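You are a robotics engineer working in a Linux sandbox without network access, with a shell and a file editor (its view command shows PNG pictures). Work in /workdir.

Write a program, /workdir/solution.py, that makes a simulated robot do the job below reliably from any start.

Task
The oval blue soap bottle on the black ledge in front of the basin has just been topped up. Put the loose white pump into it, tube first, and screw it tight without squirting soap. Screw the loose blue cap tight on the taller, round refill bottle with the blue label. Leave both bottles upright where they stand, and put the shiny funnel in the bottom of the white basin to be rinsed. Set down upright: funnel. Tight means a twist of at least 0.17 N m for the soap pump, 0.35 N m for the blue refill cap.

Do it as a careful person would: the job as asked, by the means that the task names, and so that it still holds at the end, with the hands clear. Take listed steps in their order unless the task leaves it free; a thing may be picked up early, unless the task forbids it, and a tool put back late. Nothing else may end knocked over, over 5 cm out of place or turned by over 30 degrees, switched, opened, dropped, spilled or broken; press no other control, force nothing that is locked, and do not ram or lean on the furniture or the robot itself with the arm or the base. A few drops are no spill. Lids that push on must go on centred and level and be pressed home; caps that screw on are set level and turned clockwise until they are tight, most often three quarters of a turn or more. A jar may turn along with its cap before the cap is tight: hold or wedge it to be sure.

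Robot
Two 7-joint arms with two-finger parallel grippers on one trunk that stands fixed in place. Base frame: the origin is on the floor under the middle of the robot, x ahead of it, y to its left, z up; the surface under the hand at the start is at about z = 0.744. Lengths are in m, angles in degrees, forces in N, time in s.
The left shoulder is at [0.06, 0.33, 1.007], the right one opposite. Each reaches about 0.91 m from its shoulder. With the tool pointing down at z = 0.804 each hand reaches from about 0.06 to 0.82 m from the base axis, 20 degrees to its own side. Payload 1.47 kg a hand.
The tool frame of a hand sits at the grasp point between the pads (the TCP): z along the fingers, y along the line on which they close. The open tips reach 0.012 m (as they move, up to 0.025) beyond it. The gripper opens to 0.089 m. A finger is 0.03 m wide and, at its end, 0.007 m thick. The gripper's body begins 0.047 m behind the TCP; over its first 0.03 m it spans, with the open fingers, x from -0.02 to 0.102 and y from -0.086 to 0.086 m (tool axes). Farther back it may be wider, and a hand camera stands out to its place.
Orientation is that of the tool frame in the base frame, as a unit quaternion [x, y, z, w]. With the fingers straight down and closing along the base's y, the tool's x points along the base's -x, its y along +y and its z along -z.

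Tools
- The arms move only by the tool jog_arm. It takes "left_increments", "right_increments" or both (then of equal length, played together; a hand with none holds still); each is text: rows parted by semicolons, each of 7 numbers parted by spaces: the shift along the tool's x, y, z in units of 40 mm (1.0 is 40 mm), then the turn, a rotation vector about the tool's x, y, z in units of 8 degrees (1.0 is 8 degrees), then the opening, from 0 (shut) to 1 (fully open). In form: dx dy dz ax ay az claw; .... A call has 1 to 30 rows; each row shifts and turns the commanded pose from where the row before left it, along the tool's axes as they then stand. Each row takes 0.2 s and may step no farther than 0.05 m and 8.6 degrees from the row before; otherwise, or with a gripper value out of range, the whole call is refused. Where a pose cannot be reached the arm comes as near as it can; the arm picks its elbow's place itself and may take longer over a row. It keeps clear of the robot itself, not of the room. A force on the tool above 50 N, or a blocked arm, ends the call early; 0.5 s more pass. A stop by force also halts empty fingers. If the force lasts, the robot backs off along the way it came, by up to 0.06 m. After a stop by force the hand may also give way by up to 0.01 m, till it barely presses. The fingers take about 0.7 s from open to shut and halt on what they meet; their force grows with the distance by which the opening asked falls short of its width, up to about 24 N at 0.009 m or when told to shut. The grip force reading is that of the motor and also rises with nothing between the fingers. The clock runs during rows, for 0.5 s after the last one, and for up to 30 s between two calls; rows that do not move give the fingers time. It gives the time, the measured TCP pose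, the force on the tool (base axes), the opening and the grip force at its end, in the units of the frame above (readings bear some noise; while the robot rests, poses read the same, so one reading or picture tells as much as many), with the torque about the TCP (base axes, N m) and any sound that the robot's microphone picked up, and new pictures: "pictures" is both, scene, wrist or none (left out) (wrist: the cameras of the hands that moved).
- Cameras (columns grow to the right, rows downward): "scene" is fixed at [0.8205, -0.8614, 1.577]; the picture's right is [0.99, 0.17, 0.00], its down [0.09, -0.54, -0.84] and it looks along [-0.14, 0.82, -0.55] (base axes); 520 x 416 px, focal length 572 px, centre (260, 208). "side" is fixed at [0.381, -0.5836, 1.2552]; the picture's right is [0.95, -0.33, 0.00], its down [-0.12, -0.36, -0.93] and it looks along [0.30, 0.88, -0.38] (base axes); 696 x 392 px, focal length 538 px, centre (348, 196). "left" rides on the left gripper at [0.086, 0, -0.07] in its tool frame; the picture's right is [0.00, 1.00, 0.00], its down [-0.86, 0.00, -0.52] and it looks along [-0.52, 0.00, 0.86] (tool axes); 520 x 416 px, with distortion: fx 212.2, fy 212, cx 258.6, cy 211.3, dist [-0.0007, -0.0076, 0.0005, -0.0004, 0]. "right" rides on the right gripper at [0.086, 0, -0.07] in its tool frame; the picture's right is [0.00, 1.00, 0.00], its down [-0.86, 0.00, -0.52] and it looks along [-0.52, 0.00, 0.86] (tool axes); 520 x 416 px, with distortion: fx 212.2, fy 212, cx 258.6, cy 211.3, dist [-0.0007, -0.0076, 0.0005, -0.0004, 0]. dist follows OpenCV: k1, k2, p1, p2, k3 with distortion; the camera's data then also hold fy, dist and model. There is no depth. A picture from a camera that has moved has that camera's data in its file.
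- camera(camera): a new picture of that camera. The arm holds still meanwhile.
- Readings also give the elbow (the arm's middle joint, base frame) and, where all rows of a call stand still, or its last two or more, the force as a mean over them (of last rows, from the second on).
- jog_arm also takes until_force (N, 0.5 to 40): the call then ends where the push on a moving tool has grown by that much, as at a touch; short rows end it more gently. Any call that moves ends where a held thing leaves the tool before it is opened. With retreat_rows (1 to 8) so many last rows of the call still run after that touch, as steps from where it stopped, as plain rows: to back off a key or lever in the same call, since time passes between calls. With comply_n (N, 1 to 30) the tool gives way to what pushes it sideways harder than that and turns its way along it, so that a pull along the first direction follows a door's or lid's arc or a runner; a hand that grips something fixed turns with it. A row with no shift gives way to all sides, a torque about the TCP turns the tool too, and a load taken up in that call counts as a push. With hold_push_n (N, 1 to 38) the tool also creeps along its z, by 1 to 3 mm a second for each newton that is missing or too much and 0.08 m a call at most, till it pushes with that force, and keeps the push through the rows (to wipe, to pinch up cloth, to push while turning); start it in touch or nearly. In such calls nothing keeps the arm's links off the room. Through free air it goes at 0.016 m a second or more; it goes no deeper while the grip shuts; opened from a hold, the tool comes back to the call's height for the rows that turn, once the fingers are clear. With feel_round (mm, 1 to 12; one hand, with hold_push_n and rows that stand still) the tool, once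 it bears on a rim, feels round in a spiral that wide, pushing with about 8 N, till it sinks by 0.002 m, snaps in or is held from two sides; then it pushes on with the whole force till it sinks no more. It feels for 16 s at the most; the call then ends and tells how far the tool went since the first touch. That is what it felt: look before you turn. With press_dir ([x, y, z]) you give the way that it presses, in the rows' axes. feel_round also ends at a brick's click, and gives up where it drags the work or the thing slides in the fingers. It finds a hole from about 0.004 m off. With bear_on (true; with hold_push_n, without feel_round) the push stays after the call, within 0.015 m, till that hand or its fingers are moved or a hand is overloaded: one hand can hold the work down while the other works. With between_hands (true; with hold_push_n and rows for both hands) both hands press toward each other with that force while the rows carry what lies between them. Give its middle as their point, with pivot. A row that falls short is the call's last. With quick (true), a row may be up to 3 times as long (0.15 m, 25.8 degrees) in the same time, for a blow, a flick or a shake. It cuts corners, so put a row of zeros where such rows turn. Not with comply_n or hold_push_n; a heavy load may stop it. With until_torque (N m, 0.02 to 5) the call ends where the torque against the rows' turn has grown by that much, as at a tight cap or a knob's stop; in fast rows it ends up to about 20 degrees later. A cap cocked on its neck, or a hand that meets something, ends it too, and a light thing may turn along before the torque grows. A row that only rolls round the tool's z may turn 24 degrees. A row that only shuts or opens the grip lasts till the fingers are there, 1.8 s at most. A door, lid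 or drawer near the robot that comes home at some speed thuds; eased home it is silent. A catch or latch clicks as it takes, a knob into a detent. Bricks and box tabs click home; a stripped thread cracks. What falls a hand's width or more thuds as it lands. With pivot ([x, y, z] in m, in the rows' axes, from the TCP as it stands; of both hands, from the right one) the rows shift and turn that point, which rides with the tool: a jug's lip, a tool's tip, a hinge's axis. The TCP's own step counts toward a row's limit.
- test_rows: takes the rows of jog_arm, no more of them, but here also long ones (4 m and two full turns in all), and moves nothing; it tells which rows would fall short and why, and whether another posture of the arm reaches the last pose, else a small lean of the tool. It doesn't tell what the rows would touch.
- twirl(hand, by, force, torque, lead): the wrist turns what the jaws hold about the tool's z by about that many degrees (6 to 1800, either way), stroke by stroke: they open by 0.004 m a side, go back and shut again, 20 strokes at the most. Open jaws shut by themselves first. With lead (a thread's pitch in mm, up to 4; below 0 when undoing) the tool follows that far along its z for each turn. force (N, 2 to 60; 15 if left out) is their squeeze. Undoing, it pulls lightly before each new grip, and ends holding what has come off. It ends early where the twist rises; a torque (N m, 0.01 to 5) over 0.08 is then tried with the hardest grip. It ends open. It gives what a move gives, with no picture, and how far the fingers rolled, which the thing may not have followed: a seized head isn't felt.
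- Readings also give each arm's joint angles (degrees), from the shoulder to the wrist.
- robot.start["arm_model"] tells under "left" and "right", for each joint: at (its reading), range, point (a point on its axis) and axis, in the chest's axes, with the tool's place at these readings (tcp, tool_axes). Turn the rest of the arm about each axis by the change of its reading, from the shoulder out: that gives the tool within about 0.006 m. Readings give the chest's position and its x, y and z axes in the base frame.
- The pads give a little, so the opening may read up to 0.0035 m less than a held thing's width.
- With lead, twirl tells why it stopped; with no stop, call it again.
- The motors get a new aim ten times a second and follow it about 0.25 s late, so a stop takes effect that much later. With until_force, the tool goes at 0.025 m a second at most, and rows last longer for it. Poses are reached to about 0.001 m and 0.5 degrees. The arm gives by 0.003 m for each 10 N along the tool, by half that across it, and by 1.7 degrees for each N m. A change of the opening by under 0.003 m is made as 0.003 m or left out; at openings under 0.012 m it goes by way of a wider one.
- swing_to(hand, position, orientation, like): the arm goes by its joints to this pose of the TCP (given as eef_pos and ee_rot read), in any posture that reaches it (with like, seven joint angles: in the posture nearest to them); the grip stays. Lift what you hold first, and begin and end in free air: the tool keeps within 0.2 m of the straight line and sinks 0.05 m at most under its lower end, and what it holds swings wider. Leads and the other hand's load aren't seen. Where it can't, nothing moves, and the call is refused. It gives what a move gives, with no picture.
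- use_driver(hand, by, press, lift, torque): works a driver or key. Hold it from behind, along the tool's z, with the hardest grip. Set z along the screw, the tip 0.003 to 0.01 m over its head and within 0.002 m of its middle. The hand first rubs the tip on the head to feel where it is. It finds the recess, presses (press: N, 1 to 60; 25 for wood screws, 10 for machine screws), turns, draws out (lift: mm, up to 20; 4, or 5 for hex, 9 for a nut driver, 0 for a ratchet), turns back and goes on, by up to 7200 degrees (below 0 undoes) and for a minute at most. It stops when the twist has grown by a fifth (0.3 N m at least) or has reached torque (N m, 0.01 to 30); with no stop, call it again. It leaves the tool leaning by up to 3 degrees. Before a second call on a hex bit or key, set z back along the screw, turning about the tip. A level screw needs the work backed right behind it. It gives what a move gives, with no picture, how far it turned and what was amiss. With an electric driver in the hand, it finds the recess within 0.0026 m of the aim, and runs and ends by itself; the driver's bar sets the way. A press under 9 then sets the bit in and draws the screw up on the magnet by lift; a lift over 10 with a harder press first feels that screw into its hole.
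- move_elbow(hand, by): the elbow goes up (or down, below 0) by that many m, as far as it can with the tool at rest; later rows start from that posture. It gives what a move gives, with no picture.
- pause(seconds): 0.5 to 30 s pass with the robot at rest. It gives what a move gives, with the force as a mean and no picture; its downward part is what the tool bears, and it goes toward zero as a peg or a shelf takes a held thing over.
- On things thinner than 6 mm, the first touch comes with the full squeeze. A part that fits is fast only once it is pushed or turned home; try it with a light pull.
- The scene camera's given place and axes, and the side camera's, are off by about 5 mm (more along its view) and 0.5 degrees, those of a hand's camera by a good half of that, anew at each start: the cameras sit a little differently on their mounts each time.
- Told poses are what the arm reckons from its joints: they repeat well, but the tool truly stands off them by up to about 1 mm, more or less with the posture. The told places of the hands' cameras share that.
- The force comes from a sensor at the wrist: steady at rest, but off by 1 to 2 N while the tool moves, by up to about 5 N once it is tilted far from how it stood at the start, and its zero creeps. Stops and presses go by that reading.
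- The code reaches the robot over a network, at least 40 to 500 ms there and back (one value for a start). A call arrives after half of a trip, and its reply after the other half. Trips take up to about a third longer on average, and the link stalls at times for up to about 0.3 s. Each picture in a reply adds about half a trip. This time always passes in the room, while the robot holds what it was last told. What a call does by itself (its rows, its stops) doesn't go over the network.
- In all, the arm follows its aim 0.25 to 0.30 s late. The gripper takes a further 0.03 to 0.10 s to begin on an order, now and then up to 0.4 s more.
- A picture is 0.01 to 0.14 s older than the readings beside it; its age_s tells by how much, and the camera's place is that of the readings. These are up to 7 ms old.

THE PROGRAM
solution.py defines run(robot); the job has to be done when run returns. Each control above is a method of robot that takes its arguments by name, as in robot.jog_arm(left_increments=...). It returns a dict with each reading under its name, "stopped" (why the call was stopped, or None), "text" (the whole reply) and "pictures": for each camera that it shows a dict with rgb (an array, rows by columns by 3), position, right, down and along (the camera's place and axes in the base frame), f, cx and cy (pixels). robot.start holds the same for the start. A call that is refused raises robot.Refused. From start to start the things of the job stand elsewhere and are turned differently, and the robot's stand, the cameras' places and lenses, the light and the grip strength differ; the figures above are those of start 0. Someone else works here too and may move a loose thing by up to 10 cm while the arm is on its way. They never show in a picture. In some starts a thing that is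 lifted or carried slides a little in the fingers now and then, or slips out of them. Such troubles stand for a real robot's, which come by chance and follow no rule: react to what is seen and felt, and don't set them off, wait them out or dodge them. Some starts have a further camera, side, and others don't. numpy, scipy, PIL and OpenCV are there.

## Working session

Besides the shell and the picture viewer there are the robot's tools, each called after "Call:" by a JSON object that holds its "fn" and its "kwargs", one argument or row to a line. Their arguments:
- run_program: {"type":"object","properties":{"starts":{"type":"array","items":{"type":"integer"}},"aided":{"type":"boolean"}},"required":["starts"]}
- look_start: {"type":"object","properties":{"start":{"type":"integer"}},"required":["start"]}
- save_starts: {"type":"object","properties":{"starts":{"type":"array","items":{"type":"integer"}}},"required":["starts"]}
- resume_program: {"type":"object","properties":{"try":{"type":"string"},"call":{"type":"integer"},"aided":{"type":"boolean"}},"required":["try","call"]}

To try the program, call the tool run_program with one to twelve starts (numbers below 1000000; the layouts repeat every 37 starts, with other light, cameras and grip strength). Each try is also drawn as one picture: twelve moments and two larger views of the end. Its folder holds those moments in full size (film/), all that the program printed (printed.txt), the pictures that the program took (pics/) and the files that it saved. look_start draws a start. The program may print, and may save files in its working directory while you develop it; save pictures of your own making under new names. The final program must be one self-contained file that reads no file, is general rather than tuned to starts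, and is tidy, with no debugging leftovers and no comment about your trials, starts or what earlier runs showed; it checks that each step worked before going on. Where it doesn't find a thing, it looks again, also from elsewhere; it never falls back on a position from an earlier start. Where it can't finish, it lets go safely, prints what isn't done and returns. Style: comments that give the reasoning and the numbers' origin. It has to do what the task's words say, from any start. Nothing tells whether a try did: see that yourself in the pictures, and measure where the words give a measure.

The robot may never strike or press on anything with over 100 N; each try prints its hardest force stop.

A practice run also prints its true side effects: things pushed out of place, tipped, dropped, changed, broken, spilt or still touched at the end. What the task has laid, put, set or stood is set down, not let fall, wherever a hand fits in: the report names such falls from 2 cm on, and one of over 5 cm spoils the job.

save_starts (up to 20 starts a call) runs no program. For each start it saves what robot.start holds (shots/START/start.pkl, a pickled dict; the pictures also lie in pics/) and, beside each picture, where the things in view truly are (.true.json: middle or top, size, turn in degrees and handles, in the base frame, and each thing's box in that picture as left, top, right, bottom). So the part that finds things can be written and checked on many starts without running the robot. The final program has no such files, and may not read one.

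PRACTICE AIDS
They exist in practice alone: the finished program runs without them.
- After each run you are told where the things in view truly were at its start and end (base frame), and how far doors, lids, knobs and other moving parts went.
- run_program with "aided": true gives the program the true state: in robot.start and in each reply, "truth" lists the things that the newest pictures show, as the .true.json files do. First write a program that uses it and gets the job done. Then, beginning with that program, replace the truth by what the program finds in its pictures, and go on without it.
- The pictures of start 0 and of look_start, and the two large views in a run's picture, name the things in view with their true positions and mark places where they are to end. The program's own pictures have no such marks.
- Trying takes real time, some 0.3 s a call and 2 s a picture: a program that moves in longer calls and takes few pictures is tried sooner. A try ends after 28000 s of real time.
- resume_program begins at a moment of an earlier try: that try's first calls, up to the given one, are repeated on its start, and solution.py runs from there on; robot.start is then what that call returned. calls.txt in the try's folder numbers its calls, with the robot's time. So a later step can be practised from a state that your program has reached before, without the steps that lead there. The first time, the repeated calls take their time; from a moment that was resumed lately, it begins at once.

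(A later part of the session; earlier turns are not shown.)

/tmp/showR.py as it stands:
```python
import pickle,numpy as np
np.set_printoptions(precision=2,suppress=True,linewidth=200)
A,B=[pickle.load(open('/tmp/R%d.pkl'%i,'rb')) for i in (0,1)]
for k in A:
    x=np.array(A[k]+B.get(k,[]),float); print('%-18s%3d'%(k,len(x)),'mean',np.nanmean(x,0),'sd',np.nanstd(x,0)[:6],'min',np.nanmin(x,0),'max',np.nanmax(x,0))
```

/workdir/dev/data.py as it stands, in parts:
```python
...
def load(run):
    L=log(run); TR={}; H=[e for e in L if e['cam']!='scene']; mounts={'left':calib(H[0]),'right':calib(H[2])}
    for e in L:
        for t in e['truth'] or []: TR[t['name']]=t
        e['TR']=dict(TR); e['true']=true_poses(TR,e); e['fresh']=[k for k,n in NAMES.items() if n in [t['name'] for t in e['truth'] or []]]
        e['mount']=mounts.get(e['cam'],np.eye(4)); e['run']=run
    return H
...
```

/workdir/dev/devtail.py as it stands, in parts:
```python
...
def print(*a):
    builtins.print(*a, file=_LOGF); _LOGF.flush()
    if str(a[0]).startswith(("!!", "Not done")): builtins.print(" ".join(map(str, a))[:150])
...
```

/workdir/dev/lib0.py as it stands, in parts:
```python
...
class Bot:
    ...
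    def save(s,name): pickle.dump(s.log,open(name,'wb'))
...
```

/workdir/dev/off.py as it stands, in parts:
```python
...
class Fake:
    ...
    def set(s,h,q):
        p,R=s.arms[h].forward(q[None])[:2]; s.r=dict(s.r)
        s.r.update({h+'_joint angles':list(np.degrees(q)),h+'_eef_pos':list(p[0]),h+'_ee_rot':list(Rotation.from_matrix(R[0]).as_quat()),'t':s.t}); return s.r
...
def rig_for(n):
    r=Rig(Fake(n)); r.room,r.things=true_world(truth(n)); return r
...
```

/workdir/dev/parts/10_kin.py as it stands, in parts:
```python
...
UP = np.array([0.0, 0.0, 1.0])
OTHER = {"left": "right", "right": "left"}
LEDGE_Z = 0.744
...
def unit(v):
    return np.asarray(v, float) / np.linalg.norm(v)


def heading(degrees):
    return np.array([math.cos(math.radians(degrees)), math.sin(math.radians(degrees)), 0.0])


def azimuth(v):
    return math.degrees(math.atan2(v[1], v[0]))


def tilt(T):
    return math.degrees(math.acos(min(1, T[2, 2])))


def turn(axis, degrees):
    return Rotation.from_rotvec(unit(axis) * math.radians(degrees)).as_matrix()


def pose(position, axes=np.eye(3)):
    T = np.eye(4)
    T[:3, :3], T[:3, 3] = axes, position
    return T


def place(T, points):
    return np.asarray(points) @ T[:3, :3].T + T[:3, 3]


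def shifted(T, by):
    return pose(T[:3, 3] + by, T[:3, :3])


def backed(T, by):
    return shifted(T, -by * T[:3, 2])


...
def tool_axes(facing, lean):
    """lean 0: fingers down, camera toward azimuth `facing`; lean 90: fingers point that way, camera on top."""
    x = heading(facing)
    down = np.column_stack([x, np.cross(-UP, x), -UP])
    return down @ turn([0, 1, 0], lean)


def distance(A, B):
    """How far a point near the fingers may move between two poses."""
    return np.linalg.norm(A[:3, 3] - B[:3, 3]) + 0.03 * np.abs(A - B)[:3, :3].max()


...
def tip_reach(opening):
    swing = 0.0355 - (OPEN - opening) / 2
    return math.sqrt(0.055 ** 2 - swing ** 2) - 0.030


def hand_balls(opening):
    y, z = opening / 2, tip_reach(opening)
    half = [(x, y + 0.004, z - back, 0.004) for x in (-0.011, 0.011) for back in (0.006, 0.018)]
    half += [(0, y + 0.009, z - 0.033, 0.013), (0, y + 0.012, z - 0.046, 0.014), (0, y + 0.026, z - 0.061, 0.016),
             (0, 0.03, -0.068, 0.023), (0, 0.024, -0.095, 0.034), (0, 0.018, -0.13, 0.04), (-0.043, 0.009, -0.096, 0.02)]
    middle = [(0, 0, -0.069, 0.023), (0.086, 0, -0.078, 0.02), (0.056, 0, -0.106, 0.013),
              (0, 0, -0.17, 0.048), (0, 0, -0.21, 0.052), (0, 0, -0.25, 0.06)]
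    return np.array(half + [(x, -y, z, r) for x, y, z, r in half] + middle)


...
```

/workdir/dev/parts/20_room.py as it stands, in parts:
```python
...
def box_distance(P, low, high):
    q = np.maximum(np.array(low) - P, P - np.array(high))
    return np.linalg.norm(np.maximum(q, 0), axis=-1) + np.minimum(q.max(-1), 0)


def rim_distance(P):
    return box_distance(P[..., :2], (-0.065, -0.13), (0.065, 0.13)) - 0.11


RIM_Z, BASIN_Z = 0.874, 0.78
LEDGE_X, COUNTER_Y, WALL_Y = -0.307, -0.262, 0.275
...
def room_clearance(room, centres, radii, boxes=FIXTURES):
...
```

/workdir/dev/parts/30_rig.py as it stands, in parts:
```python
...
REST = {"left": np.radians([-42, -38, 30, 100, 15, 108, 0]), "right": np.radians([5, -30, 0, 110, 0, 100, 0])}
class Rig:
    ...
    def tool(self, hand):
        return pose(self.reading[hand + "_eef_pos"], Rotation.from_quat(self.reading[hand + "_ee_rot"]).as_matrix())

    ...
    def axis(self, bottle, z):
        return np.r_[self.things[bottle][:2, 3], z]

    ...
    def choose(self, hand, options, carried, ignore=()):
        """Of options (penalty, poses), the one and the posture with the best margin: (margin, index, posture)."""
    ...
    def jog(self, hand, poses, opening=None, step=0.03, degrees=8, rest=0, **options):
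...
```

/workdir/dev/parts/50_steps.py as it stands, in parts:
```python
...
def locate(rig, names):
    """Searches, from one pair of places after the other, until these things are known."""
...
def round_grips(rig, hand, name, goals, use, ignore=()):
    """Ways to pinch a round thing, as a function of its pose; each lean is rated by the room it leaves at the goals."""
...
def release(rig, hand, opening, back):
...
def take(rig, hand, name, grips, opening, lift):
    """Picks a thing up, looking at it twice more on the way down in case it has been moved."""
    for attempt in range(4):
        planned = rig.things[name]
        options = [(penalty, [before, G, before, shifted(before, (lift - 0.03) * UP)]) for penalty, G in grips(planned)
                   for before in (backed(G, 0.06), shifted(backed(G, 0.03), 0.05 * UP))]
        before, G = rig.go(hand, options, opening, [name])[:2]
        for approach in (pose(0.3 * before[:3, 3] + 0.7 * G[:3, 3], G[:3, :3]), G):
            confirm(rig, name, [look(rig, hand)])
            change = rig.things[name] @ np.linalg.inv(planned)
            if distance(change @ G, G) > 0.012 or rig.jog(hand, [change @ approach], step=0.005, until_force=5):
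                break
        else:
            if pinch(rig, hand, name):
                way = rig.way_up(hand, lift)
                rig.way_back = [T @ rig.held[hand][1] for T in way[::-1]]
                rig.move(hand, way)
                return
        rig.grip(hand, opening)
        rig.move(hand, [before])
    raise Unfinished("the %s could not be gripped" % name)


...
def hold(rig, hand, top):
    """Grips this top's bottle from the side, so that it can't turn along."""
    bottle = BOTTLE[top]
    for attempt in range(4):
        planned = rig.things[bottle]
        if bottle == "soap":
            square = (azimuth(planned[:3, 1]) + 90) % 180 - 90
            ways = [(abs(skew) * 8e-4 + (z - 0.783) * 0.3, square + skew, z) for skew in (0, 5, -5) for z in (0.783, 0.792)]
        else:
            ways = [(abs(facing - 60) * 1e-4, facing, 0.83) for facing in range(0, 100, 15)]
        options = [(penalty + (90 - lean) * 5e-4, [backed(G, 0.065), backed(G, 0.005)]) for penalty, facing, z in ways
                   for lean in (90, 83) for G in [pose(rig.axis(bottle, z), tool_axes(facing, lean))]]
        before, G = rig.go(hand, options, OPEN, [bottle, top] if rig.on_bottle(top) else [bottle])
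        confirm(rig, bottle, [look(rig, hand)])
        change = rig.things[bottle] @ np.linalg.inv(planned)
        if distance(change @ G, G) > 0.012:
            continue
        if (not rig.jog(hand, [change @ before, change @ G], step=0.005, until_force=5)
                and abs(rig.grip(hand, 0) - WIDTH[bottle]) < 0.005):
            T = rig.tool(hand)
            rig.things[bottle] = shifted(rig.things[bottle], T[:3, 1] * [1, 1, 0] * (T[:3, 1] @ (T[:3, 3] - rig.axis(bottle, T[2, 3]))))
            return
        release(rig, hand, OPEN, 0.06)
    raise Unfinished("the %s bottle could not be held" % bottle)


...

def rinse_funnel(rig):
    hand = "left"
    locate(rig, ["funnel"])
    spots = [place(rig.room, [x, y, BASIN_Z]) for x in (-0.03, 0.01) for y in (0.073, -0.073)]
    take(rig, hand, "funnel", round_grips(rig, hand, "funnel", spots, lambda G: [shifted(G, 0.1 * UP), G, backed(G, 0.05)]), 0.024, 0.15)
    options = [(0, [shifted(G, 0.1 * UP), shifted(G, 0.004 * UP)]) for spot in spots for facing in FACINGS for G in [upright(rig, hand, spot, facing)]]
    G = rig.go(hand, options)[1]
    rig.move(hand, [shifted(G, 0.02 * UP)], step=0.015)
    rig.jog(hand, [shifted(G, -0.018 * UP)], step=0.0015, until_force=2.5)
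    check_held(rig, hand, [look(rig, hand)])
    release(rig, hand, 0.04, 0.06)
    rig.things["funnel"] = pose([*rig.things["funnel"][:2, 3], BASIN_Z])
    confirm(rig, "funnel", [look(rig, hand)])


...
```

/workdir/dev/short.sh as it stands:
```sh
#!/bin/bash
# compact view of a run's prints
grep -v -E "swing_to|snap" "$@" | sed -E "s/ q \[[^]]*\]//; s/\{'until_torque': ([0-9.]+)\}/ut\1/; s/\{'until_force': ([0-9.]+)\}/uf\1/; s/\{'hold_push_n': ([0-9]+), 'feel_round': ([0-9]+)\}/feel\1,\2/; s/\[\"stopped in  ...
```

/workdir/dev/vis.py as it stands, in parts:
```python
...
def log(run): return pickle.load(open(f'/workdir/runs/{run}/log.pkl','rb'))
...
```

```bash
cd /workdir; python3 dev/summ.py runs/028* | grep -v "check_top pump weak" | cut -c1-220
```

```text
028_start37 pump:2 279 533/0.28 cap:30 110 240 370 455/0.49 Fmax 4 cpu 35.
028_start38 pump:5 270 440 533/0.24 cap:1 229 420 447/0.48 Fmax 6 cpu 27.
       confirm funnel weak 0.15/63
       !! #188 rinse_funnel the funnel is not where it was
028_start41 pump:2 279 459 531/0.24 cap:1 109 300 452/0.50 Fmax 6 cpu 30.
028_start43 pump:29 270 440 533/0.24 cap:1 89 209/0.16 328/0.10 441/0.50 Fmax 8 cpu 37.
       check_held pump err [ 2.3  0.  -2.7] 0.50/154
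028_start44 pump:1 280 460 531/0.23 cap:1 189 380 471/0.51 Fmax 7 cpu 30.
028_start45 pump:3 270 450 533/0.24 cap:2 249 439/0.41 Fmax 5 cpu 41.
       confirm funnel weak 0.11/90
       !! #184 rinse_funnel the funnel is not where it was
       !! #207 rinse_funnel the left arm finds no free way
       !! #208 rinse_funnel the left arm finds no free way
       !! #209 rinse_funnel the left arm finds no free way
       !! #210 rinse_funnel the left arm finds no free way
       Not done: putting the funnel into the basin, since the left arm finds no free way.
028_start47 pump:1 289 470 532/0.25 cap:1 220 410 451/0.48 Fmax 7 cpu 26.
028_start48 pump:1 269 449 531/0.24 cap:1 190 380 444/0.48 Fmax 9 cpu 30.
028_start49 pump:1 269 470 531/0.24 cap:12 109 189 269 349 429/0.07 447/0.53 Fmax 4 cpu 45.
028_start50 pump:6 250 460 533/0.24 cap:1 110 230 350 429/0.17 445/0.49 Fmax 5 cpu 42.
       check_held pump err [ 2.1 -0.9 -2. ] 0.55/158
       check_top pump err [ 2.9 -1.2  0.2] 0.41/307
028_start51 pump:1 289 390 534/0.27 cap:1 129 319 447/0.48 Fmax 4 cpu 36.
       !! #114 close_soap the left arm finds no free way
028_start52 pump:1 279 469 533/0.25 cap:16 79 269 443/0.50 Fmax 5 cpu 28.
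```

```bash
cd /workdir; ls runs/028_start45 runs/028_start45/film; W=170 dev/short.sh runs/028_start45/log.txt | sed -n '/rinse_funnel/,$p' | cut -c1-190 | head -70; cat dev/logs.py; cat /tmp/both.sh
```

```text
runs/028_start45:
calls.txt
film
film.png
log.pkl
log.txt
pics
printed.txt
solution.py

runs/028_start45/film:
00_0s.png
01_29s.png
02_53s.png
03_82s.png
04_106s.png
05_135s.png
06_175s.png
07_220s.png
08_274s.png
09_327s.png
10_387s.png
11_402s.png
== rinse_funnel cpu 23
== take left funnel cpu 26
#178 336.6 left [0.5351 0.02 0.9547] F [0.8 1.0 0.4] M [-0.14 0.12 0.0] w 0.0244 0.1 
#183 345.3 left [0.5389 0.3697 0.9025] F [0.6 0.8 0.8] M [-0.12 0.12 -0.01] w 0.0244 0.1 
 confirm funnel 0.11/90 
!! #184 rinse_funnel the funnel is not where it was
== let_go cpu 27
== rinse_funnel cpu 27
#186 348.4 left [0.5391 0.3689 0.9619] F [0.3 0.7 0.1] M [-0.08 0.05 -0.02] w 0.0244 0.0 
#189 355.6 right [0.4967 -0.046 0.9691] F [0.2 0.9 -0.9] M [0.12 -0.03 -0.05] w 0.0888 0.1 
#197 369.1 left [0.4057 0.2816 1.0202] F [0.0 0.9 0.2] M [-0.06 0.02 -0.07] w 0.0244 0.0 
#206 382.9 right [0.4037 0.0929 1.0212] F [-0.3 0.5 -0.8] M [-0.06 -0.1 -0.05] w 0.0888 0.0 
 find funnel 0.69/151 0.33/167 0.33/167 0.33/167 0.34/80 0.69/151 0.33/167 0.21/136 [0.603 0.409 0.744] az -0 tilt 0.0 ERR [-1. -0.5 0. ] tilt 0 
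== take left funnel cpu 31
!! #207 rinse_funnel the left arm finds no free way
== let_go cpu 31
== rinse_funnel cpu 31
== take left funnel cpu 34
!! #208 rinse_funnel the left arm finds no free way
== let_go cpu 35
== rinse_funnel cpu 35
== take left funnel cpu 38
!! #209 rinse_funnel the left arm finds no free way
== let_go cpu 38
== rinse_funnel cpu 38
== take left funnel cpu 41
!! #210 rinse_funnel the left arm finds no free way
== let_go cpu 42
Not done: putting the funnel into the basin since the left arm finds no free way.
cpu 41.741738989
import pickle,numpy as np,cv2,sys
sys.path.insert(0,'/workdir/dev')
import cam
def log(run): return pickle.load(open(f'/workdir/runs/{run}/log.pkl','rb'))
def show(run,ns,out='/tmp/m.png',cols=4,sc=0.8,g=0.8,crop=None):
    L={e['n']:e for e in log(run)}; ims=[]
    for n in ns:
        im=cam.draw(L[n]['pic'],[],sc,g,crop).copy(); cv2.putText(im,'%s #%d %s'%(run,n,L[n]['cam']),(3,12),0,0.4,(0,255,255),1); ims.append(im)
    cv2.imwrite(out,cam.tile(ims,cols))
if __name__=='__main__':
    show(sys.argv[1],list(map(int,sys.argv[2:])))
#!/bin/bash
cd /workdir; (timeout 570 python3 $1 0 > /tmp/o0 2>&1 &  timeout 570 python3 $1 1 > /tmp/o1 2>&1; wait); cat /tmp/o0 /tmp/o1 | tail -${N:-12} | cut -c1-200; python3 /tmp/showR.py | cut -c1-230
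```

```bash
cd /workdir; grep -n snap runs/028_start45/log.txt | tail -12 | cut -c1-60; python3 dev/logs.py 028_start45 184 198 208 210 2>&1 | tail -1
```

```text
205:#154 snap left 
206:#155 snap right 
218:#163 snap left 
219:#164 snap right 
244:#184 snap left 
247:#185 snap scene 
262:#198 snap left 
271:#207 snap right 
275:#208 snap scene 
280:#209 snap scene 
285:#210 snap scene 
290:#211 snap scene 
```

```bash
cd /workdir; python3 dev/logs.py 028_start45 184 198 207 210 2>&1 | tail -1
```

```text
(no output)
```

View /tmp/m.png

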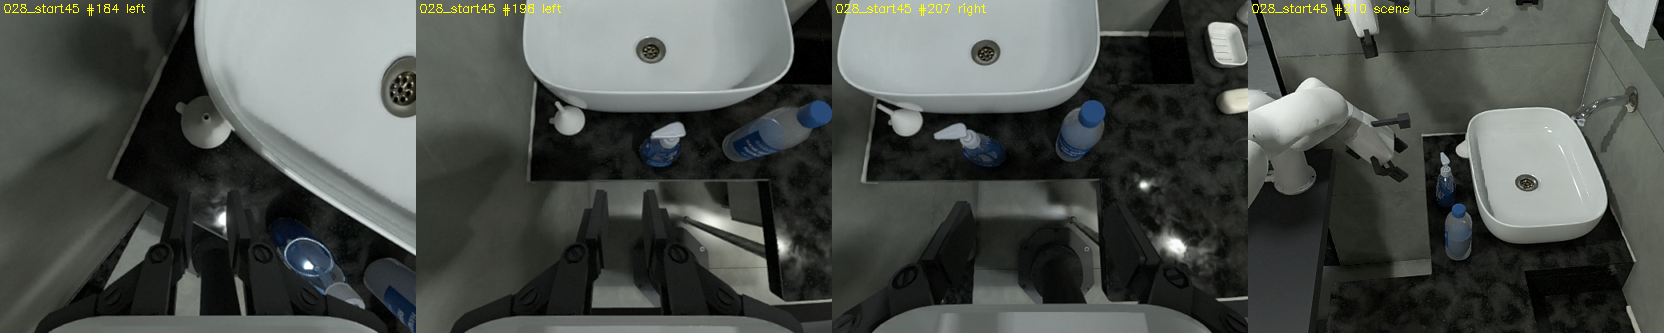

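```bash
cd /workdir; cat > /tmp/moves.py <<'E'
import pickle,glob,numpy as np,json
for d in sorted(glob.glob('runs/02[3-8]*')):
    try: L=pickle.load(open(d+'/log.pkl','rb'))
    except Exception as e: continue
    seq=[];B=None
    for e in L:
        for t in e.get('truth') or []:
            if 'basin' in t['name'] and B is None: B=np.array(t['centre'][:2]) if 'centre' in t else None
            if t['name']=='funnel' and abs(t['centre'][2]-.783)<.004:
                c=np.array(t['centre'][:2])-0.0065*np.array([np.cos(np.radians(t['yaw'])),np.sin(np.radians(t['yaw']))])
                if not seq or np.linalg.norm(seq[-1][0]-c)>.015: seq.append((c,t['yaw'],e['n']))
    room=[e['room'] for e in L if e.get('room') is not None]
    if room: B=room[-1][:2,3]
    if len(seq)>1: print(d,np.round(B,3),[(np.round(c-B,3).tolist(),y,n) for c,y,n in seq],np.round(np.linalg.norm(seq[0][0]-seq[1][0]),3))
E
python3 /tmp/moves.py | cut -c1-250; cat dev/off.py | head -40; cat dev/vis.py | head -30
```

```text
runs/023_start0 [0.916 0.17 ] [([-0.204, 0.172], -15.0, 12), ([-0.205, 0.073], -9.0, 212)] 0.099
runs/025_start14 [0.766 0.27 ] [([-0.267, 0.183], -36.0, 8), ([-0.215, 0.123], -38.0, 177)] 0.079
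runs/025_start38 [0.816 0.22 ] [([-0.225, 0.207], 72.0, 8), ([-0.247, 0.148], 72.0, 213)] 0.063
runs/027_start5 [0.867 0.219] [([-0.187, 0.188], 106.0, 8), ([-0.231, 0.109], 100.0, 186)] 0.09
runs/028_start38 [0.817 0.22 ] [([-0.226, 0.207], 72.0, 6), ([-0.261, 0.147], 71.0, 131)] 0.069
runs/028_start45 [0.766 0.22 ] [([-0.215, 0.156], 91.0, 6), ([-0.162, 0.19], 90.0, 133)] 0.064
import glob,pickle,json,time,sys
for f in sorted(glob.glob('/workdir/dev/parts/[0-8]*.py')): exec(compile(open(f).read(),f,'exec'))
np.set_printoptions(precision=3,suppress=True,linewidth=200)
class Fake:
    class Refused(Exception): pass
    def __init__(s,n):
        s.start=pickle.load(open(f'/workdir/shots/{n}/start.pkl','rb')); s.r=dict(s.start); s.arms={h:Arm(s.start,h) for h in OTHER}; s.t=0; s.hops=0
        for h in OTHER: s.set(h,np.radians(s.r[h+'_joint angles']))
        s.start=dict(s.r)
    def set(s,h,q):
        p,R=s.arms[h].forward(q[None])[:2]; s.r=dict(s.r)
        s.r.update({h+'_joint angles':list(np.degrees(q)),h+'_eef_pos':list(p[0]),h+'_ee_rot':list(Rotation.from_matrix(R[0]).as_quat()),'t':s.t}); return s.r
    def swing_to(s,hand,position,orientation,like):
        s.t+=2; s.hops+=1; return s.set(hand,np.radians(like))
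    def jog_arm(s,left_increments=None,right_increments=None,**k):
        h='left' if left_increments else 'right'; q=np.radians([s.r[h+'_joint angles']]); p,R=s.arms[h].forward(q)[:2]; T=pose(p[0],R[0]); s.t+=0.7
        for row in (left_increments or right_increments).split(';'):
            v=np.array(row.split(),float); T=T@pose(v[:3]*0.04,Rotation.from_rotvec(v[3:6]*8,degrees=True).as_matrix()); q,ok=s.arms[h].solve(q,T,5); s.t+=0.2
            if not ok[0]: s.short=getattr(s,'short',0)+1
        s.set(h,q[0]); s.r[h+'_gripper_width']=max(v[6]*OPEN,s.width if hasattr(s,'width') else 0); return s.r
def truth(n):
    T={}
    for f in glob.glob(f'/workdir/shots/{n}/pics/*.true.json'):
        for t in json.load(open(f))['things']: T[t['name']]=t
    return T
def true_world(T):
    B=np.array(T['basin']['top'])*[1,1,0]
    th={}
    for k,n in dict(soap='blue soap bottle',refill='soap refill bottle',funnel='funnel').items():
        th[k]=pose([*T[n]['centre'][:2],LEDGE_Z],turn(UP,T[n]['yaw']))
    th['cap']=pose(B+[-0.266,0.07,LEDGE_Z])
    u=heading(71.3);x=unit(heading(161.3)-0.25*UP)
    th['pump']=pose(B+[-0.228,-0.055,0.7585]-0.0475*u,np.column_stack([x,np.cross(-u,x),-u]))
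    return pose(B),th
def rig_for(n):
    r=Rig(Fake(n)); r.room,r.things=true_world(truth(n)); return r
def setq(r,h,q):
    r.reading=dict(r.reading); r.reading[h+'_joint angles']=list(np.degrees(q))

def why(r,h,q,car,ign=()):
import glob,pickle,json,time,sys,os
for f in sorted(glob.glob('/workdir/dev/parts/[0-8]*.py')): exec(compile(open(f).read(),f,'exec'))
sys.path.insert(0,'/workdir/dev'); import cam
np.set_printoptions(precision=2,suppress=True,linewidth=200)
RUNS=sorted(d.split('/')[-1] for d in glob.glob('/workdir/runs/02[345]*') if '023_start16' not in d)
def log(run): return pickle.load(open(f'/workdir/runs/{run}/log.pkl','rb'))
def tool_of(e,h): return pose(e['read'][h+'_eef_pos'],Rotation.from_quat(e['read'][h+'_ee_rot']).as_matrix())
def overlay(pic,view,items,sc=3,g=0.7,box=None,label='',cover=None):
    im=cv2.resize((255*(pic['rgb'][:,:,::-1]/max(100,np.percentile(pic['rgb'],99))).clip(0,1)**g).astype(np.uint8),None,fx=sc,fy=sc,interpolation=cv2.INTER_CUBIC); allp=[]
    for shape,T in items:
        o=view.outline(shape,T,2.5)
        if not len(o[0]): continue
        e=view.support(o,T[None],1); s=np.isfinite(e); uv=view.project(place(T,o[0]))[0]; allp.append(uv)
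        for u,a,b in zip((uv+0.5)*sc-0.5,e[0],s[0]):
            x,y=int(round(u[0])),int(round(u[1]))
            cv2.rectangle(im,(x,y),(x+(sc>2),y+(sc>2)),(255,128,0) if not b else (0,255,0) if a>0.25 else (0,0,255),-1)
    if isinstance(box,int):
        c=np.vstack(allp).mean(0) if allp else np.array([260,208]); c=np.clip(c,box,np.array(pic['rgb'].shape[1::-1])-box); box=[c[0]-box,c[1]-box,c[0]+box,c[1]+box]
    if box is not None: im=im[int(box[1]*sc):int(box[3]*sc),int(box[0]*sc):int(box[2]*sc)].copy()
    cv2.putText(im,label,(3,12),0,0.42,(0,255,255),1); return im
def calpics():
    out=[]
    for r in RUNS:
        L=[e for e in log(r) if e['cam']!='scene']; out+=[(r,L[0]),(r,L[2])]
    return out
```

```bash
cd /workdir; ls shots | tr '\n' ' '; cat > /tmp/fmc.py <<'E'
exec(open('/workdir/dev/off.py').read())
rs=np.random.default_rng(1); out=[]
def sup(p,a,b): return (abs(p[0]/a)**4.1+abs(p[1]/b)**4.1)**(1/4.1)
for n in range(20):
    r=rig_for(n); f=r.things['funnel'][:2,3]-r.room[:2,3]
    print(n,r.room[:2,3],f,'rim %.3f'%rim_distance(f))
    k=0
    while k<50:
        p=f+rs.uniform(.06,.1)*heading(rs.uniform(0,360))[:2]
        if p[0]<-.307+.036 or p[1]>.275-.04 or np.linalg.norm(p-[-.25,-.013])<.085: continue
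        ok=all(sup(p+rad*heading(a)[:2],A,B)>1 for rad,A,B in ((.036,.125,.175),(.02,.155,.215),(.005,.172,.231)) for a in range(0,360,20))
        if ok: out.append((n,*p,rim_distance(p))); k+=1
out=np.array(out); np.save('/tmp/fmc.npy',out)
print(np.percentile(out[:,3],[1,5,10,20,30,40,50,75]))
t=out[out[:,3]<.025]; print(len(t)/len(out)); print(np.histogram(t[:,2],np.arange(.04,.25,.02)))
E
python3 /tmp/fmc.py
```

```text
0 1 10 11 12 13 14 15 16 17 18 19 2 3 4 5 6 7 8 9 0 [0.916 0.17 ] [-0.198  0.17 ] rim 0.029
1 [0.816 0.22 ] [-0.223  0.213] rim 0.068
2 [0.866 0.22 ] [-0.265  0.189] rim 0.099
3 [0.816 0.27 ] [-0.204  0.204] rim 0.047
4 [0.766 0.22 ] [-0.247  0.214] rim 0.090
5 [0.866 0.22 ] [-0.188  0.194] rim 0.029
6 [0.916 0.17 ] [-0.25   0.231] rim 0.101
7 [0.766 0.22 ] [-0.259  0.21 ] rim 0.100
8 [0.766 0.22 ] [-0.216  0.162] rim 0.044
9 [0.766 0.22 ] [-0.268  0.184] rim 0.100
10 [0.766 0.22 ] [-0.231  0.209] rim 0.074
11 [0.766 0.22 ] [-0.258  0.205] rim 0.097
12 [0.916 0.17 ] [-0.235  0.228] rim 0.086
13 [0.916 0.17 ] [-0.244  0.192] rim 0.079
14 [0.766 0.27 ] [-0.262  0.179] rim 0.093
15 [0.816 0.22 ] [-0.197  0.22 ] rim 0.050
16 [0.766 0.22 ] [-0.175  0.238] rim 0.044
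17 [0.766 0.22 ] [-0.218  0.158] rim 0.046
18 [0.766 0.22 ] [-0.267  0.228] rim 0.115
19 [0.766 0.27 ] [-0.263  0.161] rim 0.090
[-0.002  0.003  0.007  0.016  0.023  0.031  0.04   0.069]
0.323
(array([ 0,  5, 15, 13, 33, 66, 60, 40, 46, 45]), array([0.04, 0.06, 0.08, 0.1 , 0.12, 0.14, 0.16, 0.18, 0.2 , 0.22, 0.24]))
```

```bash
cd /workdir; sed -n 40,80p dev/off.py; cat /tmp/showR.py; cat > /tmp/fmap.py <<'E'
exec(open('/workdir/dev/off.py').read())
part=int(sys.argv[1]); M=np.load('/tmp/fmc.npy'); M=M[M[:,3]<.05]; M=M[np.random.default_rng(0).permutation(len(M))][:70]; M=M[np.argsort(M[:,3])][part::2]
for n,x,y,d in M:
    r=rig_for(int(n)); hand='left'
    for h in OTHER: r.reading=r.robot.set(h,REST[h])
    r.things['pump']=pose(r.axis('soap',.86),turn(UP,40)); r.things['cap']=pose(r.axis('refill',.901))
    r.things['funnel']=r.room@pose([x,y,LEDGE_Z]); t=time.time()
    spots = [place(r.room, [x, y, BASIN_Z]) for x in (-0.03, 0.01) for y in (0.073, -0.073)]
    grips=round_grips(r, hand, "funnel", spots, lambda G: [shifted(G, 0.1 * UP), G, backed(G, 0.05)])(r.things['funnel'])
    options = [(penalty, [before, G, before, shifted(before, (0.15 - 0.03) * UP)]) for penalty, G in grips
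                   for before in (backed(G, 0.06), shifted(backed(G, 0.03), 0.05 * UP))]
    m,i,q=r.choose(hand,options,hand_balls(.024),['funnel'])
    G=options[i][1][1]
    print('%2d B %s f %.3f %.3f d %.3f margin %.3f'%(n,r.room[:2,3],x,y,d,m),'' if m<0 else 'lean %.0f facing %.0f'%(180-tilt(G),azimuth(G[:3,1])+90),'%.0fs'%(time.time()-t),flush=True)
E
(timeout 570 python3 /tmp/fmap.py 0 > /tmp/o0 2>&1 &  timeout 570 python3 /tmp/fmap.py 1 > /tmp/o1 2>&1; wait); cat /tmp/o0 /tmp/o1 | sort -k9 | cut -c1-120
```

```text
def why(r,h,q,car,ign=()):
    C,R=r.arms[h].balls(q[None],car);C=C[0];o=OTHER[h]
    N,S=r.arms[o].balls(r.joints(o)[None],r.carried(o)); out={}
    d=cdist(C,N[0])-S-R[:,None]; out['arm']=(round(d.min(),3),np.unravel_index(d.argmin(),d.shape))
    d=room_clearance(r.room,C,R); out['room']=(round(d.min(),3),d.argmin(),place(np.linalg.inv(r.room),C[d.argmin()]))
    for n,T in r.things.items():
        b=balls_of(n,T); d=cdist(C,b[:,:3])-b[:,3]-R[:,None]; out[n]=(round(d.min(),3),d.min(1).argmin())
    d=cdist(C[14:],C[:9])-R[14:,None]-R[:9]; out['own']=round(d.min()-0.06,3)
    return str({k:v for k,v in out.items() if (v if k=='own' else v[0])<0.02}).replace('np.float64','').replace('np.int64','')
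def rig_from(run,n,k=-1):
    L=pickle.load(open(f'/workdir/runs/{run}/log.pkl','rb')); e=L[k]; r=rig_for(n)
    for h in OTHER:
        r.robot.set(h,np.radians(e['read'][h+'_joint angles'])); r.robot.r[h+'_gripper_width']=e['read'][h+'_gripper_width']
    r.reading=r.robot.r; r.things=e['things']; r.room=e['room']; r.held=e['held']; return r
import pickle,numpy as np
np.set_printoptions(precision=2,suppress=True,linewidth=200)
A,B=[pickle.load(open('/tmp/R%d.pkl'%i,'rb')) for i in (0,1)]
for k in A:
    x=np.array(A[k]+B.get(k,[]),float); print('%-18s%3d'%(k,len(x)),'mean',np.nanmean(x,0),'sd',np.nanstd(x,0)[:6],'min',np.nanmin(x,0),'max',np.nanmax(x,0))
      ~~~~~~~^^^
      ~~~~~~~^^^
    G=options[i][1][1]
    G=options[i][1][1]
  File "/tmp/fmap.py", line 13, in <module>
  File "/tmp/fmap.py", line 13, in <module>
Traceback (most recent call last):
Traceback (most recent call last):
TypeError: list indices must be integers or slices, not NoneType
TypeError: list indices must be integers or slices, not NoneType
```

```bash
cd /workdir; sed -i 's/    G=options\[i\]\[1\]\[1\]/    G=options[i or 0][1][1]/' /tmp/fmap.py; cat > /tmp/two.sh <<'E'
#!/bin/bash
cd /workdir; (timeout 570 python3 $1 0 $2 > /tmp/o0 2>&1 &  timeout 570 python3 $1 1 $2 > /tmp/o1 2>&1; wait); cat /tmp/o0 /tmp/o1
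E
chmod +x /tmp/two.sh; /tmp/two.sh /tmp/fmap.py | awk '{print}' | sed 's/.* d \(.*\)/\1 :: &/' | sort -n | sed 's/.*:: //' | cut -c1-120
```

```text
 1 B [0.816 0.22 ] f -0.168 0.156 d -0.003 margin -1.000  3s
16 B [0.766 0.22 ] f -0.113 0.227 d -0.001 margin -1.000  3s
13 B [0.916 0.17 ] f -0.170 0.160 d -0.001 margin -1.000  5s
 1 B [0.816 0.22 ] f -0.174 0.141 d -0.000 margin -1.000  3s
 1 B [0.816 0.22 ] f -0.148 0.207 d 0.003 margin -1.000  3s
13 B [0.916 0.17 ] f -0.151 0.206 d 0.005 margin -1.000  5s
 3 B [0.816 0.27 ] f -0.130 0.227 d 0.006 margin -1.000  2s
 7 B [0.766 0.22 ] f -0.170 0.180 d 0.006 margin -1.000  3s
 5 B [0.866 0.22 ] f -0.182 0.125 d 0.007 margin -1.000  3s
17 B [0.766 0.22 ] f -0.182 0.099 d 0.007 margin -1.000  3s
17 B [0.766 0.22 ] f -0.183 0.076 d 0.008 margin -1.000  3s
 0 B [0.916 0.17 ] f -0.183 0.072 d 0.008 margin -1.000  4s
13 B [0.916 0.17 ] f -0.162 0.196 d 0.008 margin -1.000  4s
 4 B [0.766 0.22 ] f -0.173 0.182 d 0.010 margin -1.000  2s
 5 B [0.866 0.22 ] f -0.127 0.233 d 0.010 margin -1.000  3s
 8 B [0.766 0.22 ] f -0.143 0.222 d 0.010 margin -1.000  3s
12 B [0.916 0.17 ] f -0.182 0.156 d 0.010 margin -1.000  5s
13 B [0.916 0.17 ] f -0.172 0.183 d 0.010 margin -1.000  5s
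15 B [0.816 0.22 ] f -0.133 0.230 d 0.011 margin -1.000  3s
15 B [0.816 0.22 ] f -0.186 0.132 d 0.011 margin -1.000  3s
 9 B [0.766 0.22 ] f -0.186 0.146 d 0.012 margin -1.000  3s
 2 B [0.866 0.22 ] f -0.184 0.160 d 0.013 margin -1.000  4s
 5 B [0.866 0.22 ] f -0.139 0.230 d 0.014 margin -1.000  3s
12 B [0.916 0.17 ] f -0.174 0.188 d 0.014 margin -1.000  4s
13 B [0.916 0.17 ] f -0.181 0.175 d 0.014 margin -1.000  4s
14 B [0.766 0.27 ] f -0.180 0.182 d 0.016 margin -1.000  3s
 4 B [0.766 0.22 ] f -0.163 0.211 d 0.017 margin -1.000  2s
 5 B [0.866 0.22 ] f -0.193 0.115 d 0.018 margin 0.005 lean 35 facing 0 3s
 0 B [0.916 0.17 ] f -0.193 0.096 d 0.018 margin 0.005 lean 50 facing 0 5s
12 B [0.916 0.17 ] f -0.190 0.161 d 0.018 margin 0.006 lean 35 facing -15 5s
 7 B [0.766 0.22 ] f -0.186 0.174 d 0.019 margin -0.005  3s
10 B [0.766 0.22 ] f -0.144 0.234 d 0.021 margin -1.000  3s
 3 B [0.816 0.27 ] f -0.196 0.127 d 0.021 margin 0.010 lean 20 facing 0 2s
 2 B [0.866 0.22 ] f -0.197 0.143 d 0.022 margin 0.009 lean 35 facing 0 4s
 7 B [0.766 0.22 ] f -0.179 0.199 d 0.024 margin 0.003 lean 35 facing 15 3s
 8 B [0.766 0.22 ] f -0.155 0.231 d 0.025 margin -1.000  3s
 7 B [0.766 0.22 ] f -0.162 0.229 d 0.028 margin 0.004 lean 60 facing 15 3s
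 9 B [0.766 0.22 ] f -0.182 0.203 d 0.028 margin 0.009 lean 60 facing 0 3s
16 B [0.766 0.22 ] f -0.202 0.146 d 0.028 margin 0.016 lean 20 facing 0 3s
15 B [0.816 0.22 ] f -0.201 0.156 d 0.029 margin 0.012 lean 20 facing 15 3s
15 B [0.816 0.22 ] f -0.202 0.155 d 0.029 margin 0.013 lean 20 facing 0 3s
13 B [0.916 0.17 ] f -0.170 0.222 d 0.030 margin 0.009 lean 50 facing 15 5s
14 B [0.766 0.27 ] f -0.185 0.203 d 0.030 margin 0.012 lean 60 facing 0 3s
 4 B [0.766 0.22 ] f -0.200 0.166 d 0.030 margin 0.014 lean 35 facing 0 2s
19 B [0.766 0.27 ] f -0.202 0.164 d 0.031 margin 0.014 lean 20 facing 15 3s
10 B [0.766 0.22 ] f -0.206 0.119 d 0.031 margin 0.018 lean 20 facing 0 3s
11 B [0.766 0.22 ] f -0.202 0.166 d 0.032 margin 0.016 lean 35 facing 0 3s
14 B [0.766 0.27 ] f -0.207 0.106 d 0.032 margin 0.020 lean 20 facing 0 3s
 1 B [0.816 0.22 ] f -0.164 0.233 d 0.033 margin 0.004 lean 70 facing 30 3s
 0 B [0.916 0.17 ] f -0.208 0.076 d 0.033 margin 0.014 lean 50 facing -30 5s
 3 B [0.816 0.27 ] f -0.208 0.133 d 0.033 margin 0.020 lean 20 facing 0 3s
 8 B [0.766 0.22 ] f -0.209 0.084 d 0.034 margin 0.018 lean 20 facing 0 3s
15 B [0.816 0.22 ] f -0.208 0.140 d 0.034 margin 0.020 lean 20 facing 0 3s
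11 B [0.766 0.22 ] f -0.208 0.143 d 0.034 margin 0.020 lean 35 facing 0 2s
15 B [0.816 0.22 ] f -0.209 0.150 d 0.035 margin 0.020 lean 20 facing 0 3s
 3 B [0.816 0.27 ] f -0.210 0.140 d 0.035 margin 0.020 lean 35 facing 0 3s
14 B [0.766 0.27 ] f -0.211 0.120 d 0.036 margin 0.020 lean 20 facing 0 3s
11 B [0.766 0.22 ] f -0.211 0.140 d 0.036 margin 0.020 lean 20 facing 15 2s
11 B [0.766 0.22 ] f -0.193 0.205 d 0.039 margin 0.019 lean 35 facing 15 3s
11 B [0.766 0.22 ] f -0.192 0.210 d 0.040 margin 0.019 lean 35 facing 15 3s
 4 B [0.766 0.22 ] f -0.182 0.226 d 0.041 margin 0.018 lean 70 facing 30 2s
18 B [0.766 0.22 ] f -0.183 0.225 d 0.042 margin 0.018 lean 70 facing 30 3s
10 B [0.766 0.22 ] f -0.217 0.117 d 0.042 margin 0.020 lean 20 facing -15 3s
15 B [0.816 0.22 ] f -0.215 0.152 d 0.042 margin 0.020 lean 20 facing 0 3s
14 B [0.766 0.27 ] f -0.196 0.218 d 0.048 margin 0.015 lean 35 facing 30 3s
 2 B [0.866 0.22 ] f -0.205 0.203 d 0.048 margin 0.020 lean 35 facing 15 4s
 5 B [0.866 0.22 ] f -0.222 0.141 d 0.048 margin 0.020 lean 35 facing 45 3s
19 B [0.766 0.27 ] f -0.224 0.090 d 0.049 margin 0.020 lean 20 facing -30 3s
 7 B [0.766 0.22 ] f -0.223 0.151 d 0.049 margin 0.020 lean 20 facing 15 3s
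17 B [0.766 0.22 ] f -0.225 0.076 d 0.050 margin 0.020 lean 20 facing -30 3s
```

```bash
cd /workdir; cat > /tmp/fgeo.py <<'E'
exec(open('/workdir/dev/off.py').read())
def rim2(P):
    q=np.abs(P[...,:2])/(.1755,.237)+1e-9; s=np.linalg.norm(q,4.1,-1)
    return (s-1)/np.linalg.norm((q/s[...,None])**3.1/(.1755,.237),axis=-1)
rim_distance=rim2
def hb(opening):
    y, z = opening / 2, tip_reach(opening)
    half = [(x, y + 0.0035, z - back, 0.004) for x in (-0.01, 0.01) for back in (0.0045, 0.016)]
    half += [(x, y + 0.005, z - 0.03, 0.006) for x in (-0.009,0.009)]+[(0, y + 0.008, z - 0.048, 0.014), (0, y + 0.026, z - 0.061, 0.016),
             (0, 0.03, -0.068, 0.023), (0, 0.024, -0.095, 0.034), (0, 0.018, -0.13, 0.04), (-0.043, 0.009, -0.096, 0.02)]
    middle = [(0, 0, -0.069, 0.023), (0.086, 0, -0.078, 0.02), (0.056, 0, -0.106, 0.013),
              (0, 0, -0.17, 0.048), (0, 0, -0.21, 0.052), (0, 0, -0.25, 0.06)]
    return np.array(half + [(x, -y, z, r) for x, y, z, r in half] + middle)
M=np.load('/tmp/fmc.npy'); d2=rim2(M[:,1:3]); sel=d2<.03; print(sel.mean())
r=rig_for(4); op=.018; B=hb(op); res=[]
fam=[(lean,facing,zc,depth,off) for lean in (20,35,50,65,80) for facing in range(-40,41,5) for zc in (.06,.07) for depth in (.006,) for off in (0,.002)]
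for (n,x,y,_),d in zip(M[sel],d2[sel]):
    foot=place(r.room,[x,y,LEDGE_Z]); C=[]
    for lean,facing,zc,depth,off in fam:
        R=tool_axes(facing,lean); C.append(place(pose(foot+zc*UP+depth*heading(facing)+off*heading(facing+90)-R@[.014,0,tip_reach(op)],R),B[:,:3]))
    g=room_clearance(r.room,np.array(C),B[:,3]).min(1); i=g.argmax(); res.append((x,y,d,g[i],*fam[i]))
res=np.array(res); np.save('/tmp/fgeo.npy',res)
for t in (.003,.001,0,-.002,-.005): print(t,(res[:,3]<t).sum()/len(M))
for row in res[np.argsort(res[:,3])][:130:5]: print(row)
E
python3 /tmp/fgeo.py
```

```text
0.357
0.003 0.028
0.001 0.018
0 0.013
-0.002 0.007
-0.005 0.003
[-0.087  0.234  0.001 -0.01  20.    30.     0.07   0.006  0.   ]
[-0.121  0.226  0.002 -0.003 80.     5.     0.06   0.006  0.002]
[-0.116  0.233  0.007 -0.001 80.    10.     0.06   0.006  0.   ]
[-0.118  0.235  0.009  0.    80.    15.     0.06   0.006  0.002]
[-0.155  0.193  0.002  0.002 50.    -5.     0.06   0.006  0.002]
[-0.141  0.218  0.006  0.002 65.     5.     0.06   0.006  0.002]
[-0.134  0.226  0.009  0.004 80.    10.     0.06   0.006  0.002]
[ -0.163   0.174   0.001   0.005  20.    -20.      0.06    0.006   0.   ]
[ -0.168   0.157   0.001   0.005  35.    -15.      0.06    0.006   0.002]
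[-0.154  0.205  0.007  0.006 65.     0.     0.06   0.006  0.002]
[ -0.17    0.153   0.002   0.006  65.    -10.      0.06    0.006   0.   ]
[-0.144  0.221  0.011  0.007 65.    10.     0.06   0.006  0.002]
[-0.177  0.114  0.003  0.007 65.    -5.     0.06   0.006  0.002]
[-0.156  0.205  0.009  0.008 65.     0.     0.06   0.006  0.002]
[ -0.172   0.155   0.005   0.008  65.    -10.      0.06    0.006   0.   ]
[ -0.169   0.175   0.007   0.009  20.    -15.      0.06    0.006   0.002]
[-0.18   0.097  0.006  0.009 65.    -5.     0.06   0.006  0.   ]
[-0.18   0.092  0.006  0.01  65.     0.     0.06   0.006  0.002]
[-0.137  0.234  0.017  0.01  80.    20.     0.06   0.006  0.002]
[ -0.174   0.155   0.007   0.01   65.    -10.      0.06    0.006   0.   ]
[ -0.177   0.144   0.007   0.011  65.    -10.      0.06    0.006   0.002]
[-0.17   0.18   0.01   0.011 65.    -5.     0.06   0.006  0.002]
[-0.183  0.072  0.008  0.012 65.     0.     0.06   0.006  0.002]
[-0.152  0.221  0.016  0.012 80.    10.     0.06   0.006  0.002]
[-0.18   0.129  0.008  0.012 65.    -5.     0.06   0.006  0.   ]
[-0.184  0.086  0.009  0.013 65.     0.     0.06   0.006  0.002]
```

```bash
cd /workdir; cp -r dev/parts dev/parts_028; python3 - <<'E'
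import sys; sys.path.insert(0,'dev'); from rep import rep
rep('10_kin.py','''    half += [(0, y + 0.009, z - 0.033, 0.013), (0, y + 0.012, z - 0.046, 0.014), (0, y + 0.026, z - 0.061, 0.016),
''','''    half += [(x, y + 0.005, z - 0.031, 0.0065) for x in (-0.009, 0.009)]
    half += [(0, y + 0.009, z - 0.047, 0.014), (0, y + 0.026, z - 0.061, 0.016),
''')
rep('20_room.py','''    return box_distance(P[..., :2], (-0.065, -0.13), (0.065, 0.13)) - 0.11
''','''    q = np.abs(P[..., :2]) / RIM + 1e-9
    size = np.linalg.norm(q, 4, -1)
    return (size - 1) / np.linalg.norm((q / size[..., None]) ** 3 / RIM, axis=-1)
''')
rep('20_room.py','RIM_Z, BASIN_Z = 0.874, 0.78','RIM, RIM_Z, BASIN_Z = (0.1755, 0.2375), 0.874, 0.78')
rep('50_steps.py','shifted(before, (lift - 0.03) * UP)','shifted(before, max(0, lift - 0.03) * UP)')
rep('50_steps.py','''            if distance(change @ G, G) > 0.012 or rig.jog(hand, [change @ approach], step=0.005, until_force=5):
                break
''','''            if distance(change @ G, G) > 0.012:
                break
            if rig.jog(hand, [change @ approach], step=0.005, until_force=5) and distance(rig.tool(hand), change @ G) > 0.003:
                break
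''')
rep('50_steps.py','''def rinse_funnel(rig):
    hand = "left"
    locate(rig, ["funnel"])
''','''def tip_grips(T):
    """Shallow pinches on the funnel's spout, with no more than the fingertips' upper corners past it."""
    return [(abs(facing) * 2e-5 + (0.008 - depth) * 1.5 + aside,
             pose(T[:3, 3] + 0.062 * UP + depth * heading(facing) + R @ [-0.014, aside, -tip_reach(0.018)], R))
            for facing in range(-20, 26, 5) for lean in (35, 50, 65, 80) for depth, aside in ((0.008, 0), (0.005, 0.002))
            for R in [tool_axes(facing, lean)]]


def draw_out(rig, hand):
    """Slides the funnel out from under the basin's overhang, back the way that the fingers came."""
    take(rig, hand, "funnel", tip_grips, 0.018, 0)
    T = rig.tool(hand)
    rig.jog(hand, [shifted(T, -0.055 * unit(T[:3, 2] * [1, 1, 0]))], step=0.005, until_force=4)
    release(rig, hand, 0.03, 0.05)


def rinse_funnel(rig):
    hand = "left"
    locate(rig, ["funnel"])
    if -0.02 < rim_distance(place(np.linalg.inv(rig.room), rig.things["funnel"][:3, 3])) < 0.028:
        draw_out(rig, hand)
''')
E
cat > /tmp/fmap.py <<'E'
exec(open('/workdir/dev/off.py').read())
part=int(sys.argv[1]); M=np.load('/tmp/fmc.npy'); M[:,3]=rim_distance(M[:,1:3]); M=M[M[:,3]<.04]; M=M[np.random.default_rng(0).permutation(len(M))][:120]; M=M[np.argsort(M[:,3])][part::2]
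for n,x,y,d in M:
    r=rig_for(int(n)); hand='left'
    for h in OTHER: r.reading=r.robot.set(h,REST[h])
    r.things['pump']=pose(r.axis('soap',.86),turn(UP,40)); r.things['cap']=pose(r.axis('refill',.901))
    r.things['funnel']=r.room@pose([x,y,LEDGE_Z]); t=time.time()
    spots = [place(r.room, [x, y, BASIN_Z]) for x in (-0.03, 0.01) for y in (0.073, -0.073)]
    if d<.028: grips=tip_grips(r.things['funnel']); lift=0; op=.018
    else: grips=round_grips(r, hand, "funnel", spots, lambda G: [shifted(G, 0.1 * UP), G, backed(G, 0.05)])(r.things['funnel']); lift=.15; op=.024
    options = [(penalty, [before, G, before, shifted(before, max(0,lift - 0.03) * UP)]) for penalty, G in grips
                   for before in (backed(G, 0.06), shifted(backed(G, 0.03), 0.05 * UP))]
    m,i,q=r.choose(hand,options,hand_balls(op),['funnel'])
    G=options[i or 0][1][1]
    if m<.0045: print('%2d B %s f %.3f %.3f d %.3f margin %.3f'%(n,r.room[:2,3],x,y,d,m),'' if m<0 else 'lean %.0f facing %.0f'%(180-tilt(G),azimuth(G[:3,1])+90),'%.0fs'%(time.time()-t),flush=True)
E
/tmp/two.sh /tmp/fmap.py | sed 's/.* d \(.*\)/\1 :: &/' | sort -n | sed 's/.*:: //' | cut -c1-120
```

```text
19 B [0.766 0.27 ] f -0.174 0.123 d 0.001 margin 0.003 lean 50 facing -5 0s
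12 B [0.916 0.17 ] f -0.161 0.179 d 0.002 margin 0.003 lean 35 facing -10 0s
 1 B [0.816 0.22 ] f -0.168 0.156 d 0.002 margin 0.003 lean 50 facing -10 0s
 3 B [0.816 0.27 ] f -0.121 0.226 d 0.003 margin -1.000  0s
 4 B [0.766 0.22 ] f -0.170 0.153 d 0.003 margin 0.004 lean 50 facing -10 0s
 3 B [0.816 0.27 ] f -0.133 0.222 d 0.005 margin -1.000  0s
 3 B [0.816 0.27 ] f -0.130 0.227 d 0.008 margin -1.000  0s
10 B [0.766 0.22 ] f -0.137 0.222 d 0.008 margin -1.000  0s
 0 B [0.916 0.17 ] f -0.138 0.224 d 0.010 margin -1.000  0s
15 B [0.816 0.22 ] f -0.134 0.226 d 0.010 margin -1.000  0s
15 B [0.816 0.22 ] f -0.133 0.230 d 0.012 margin 0.003 lean 65 facing 10 0s
```

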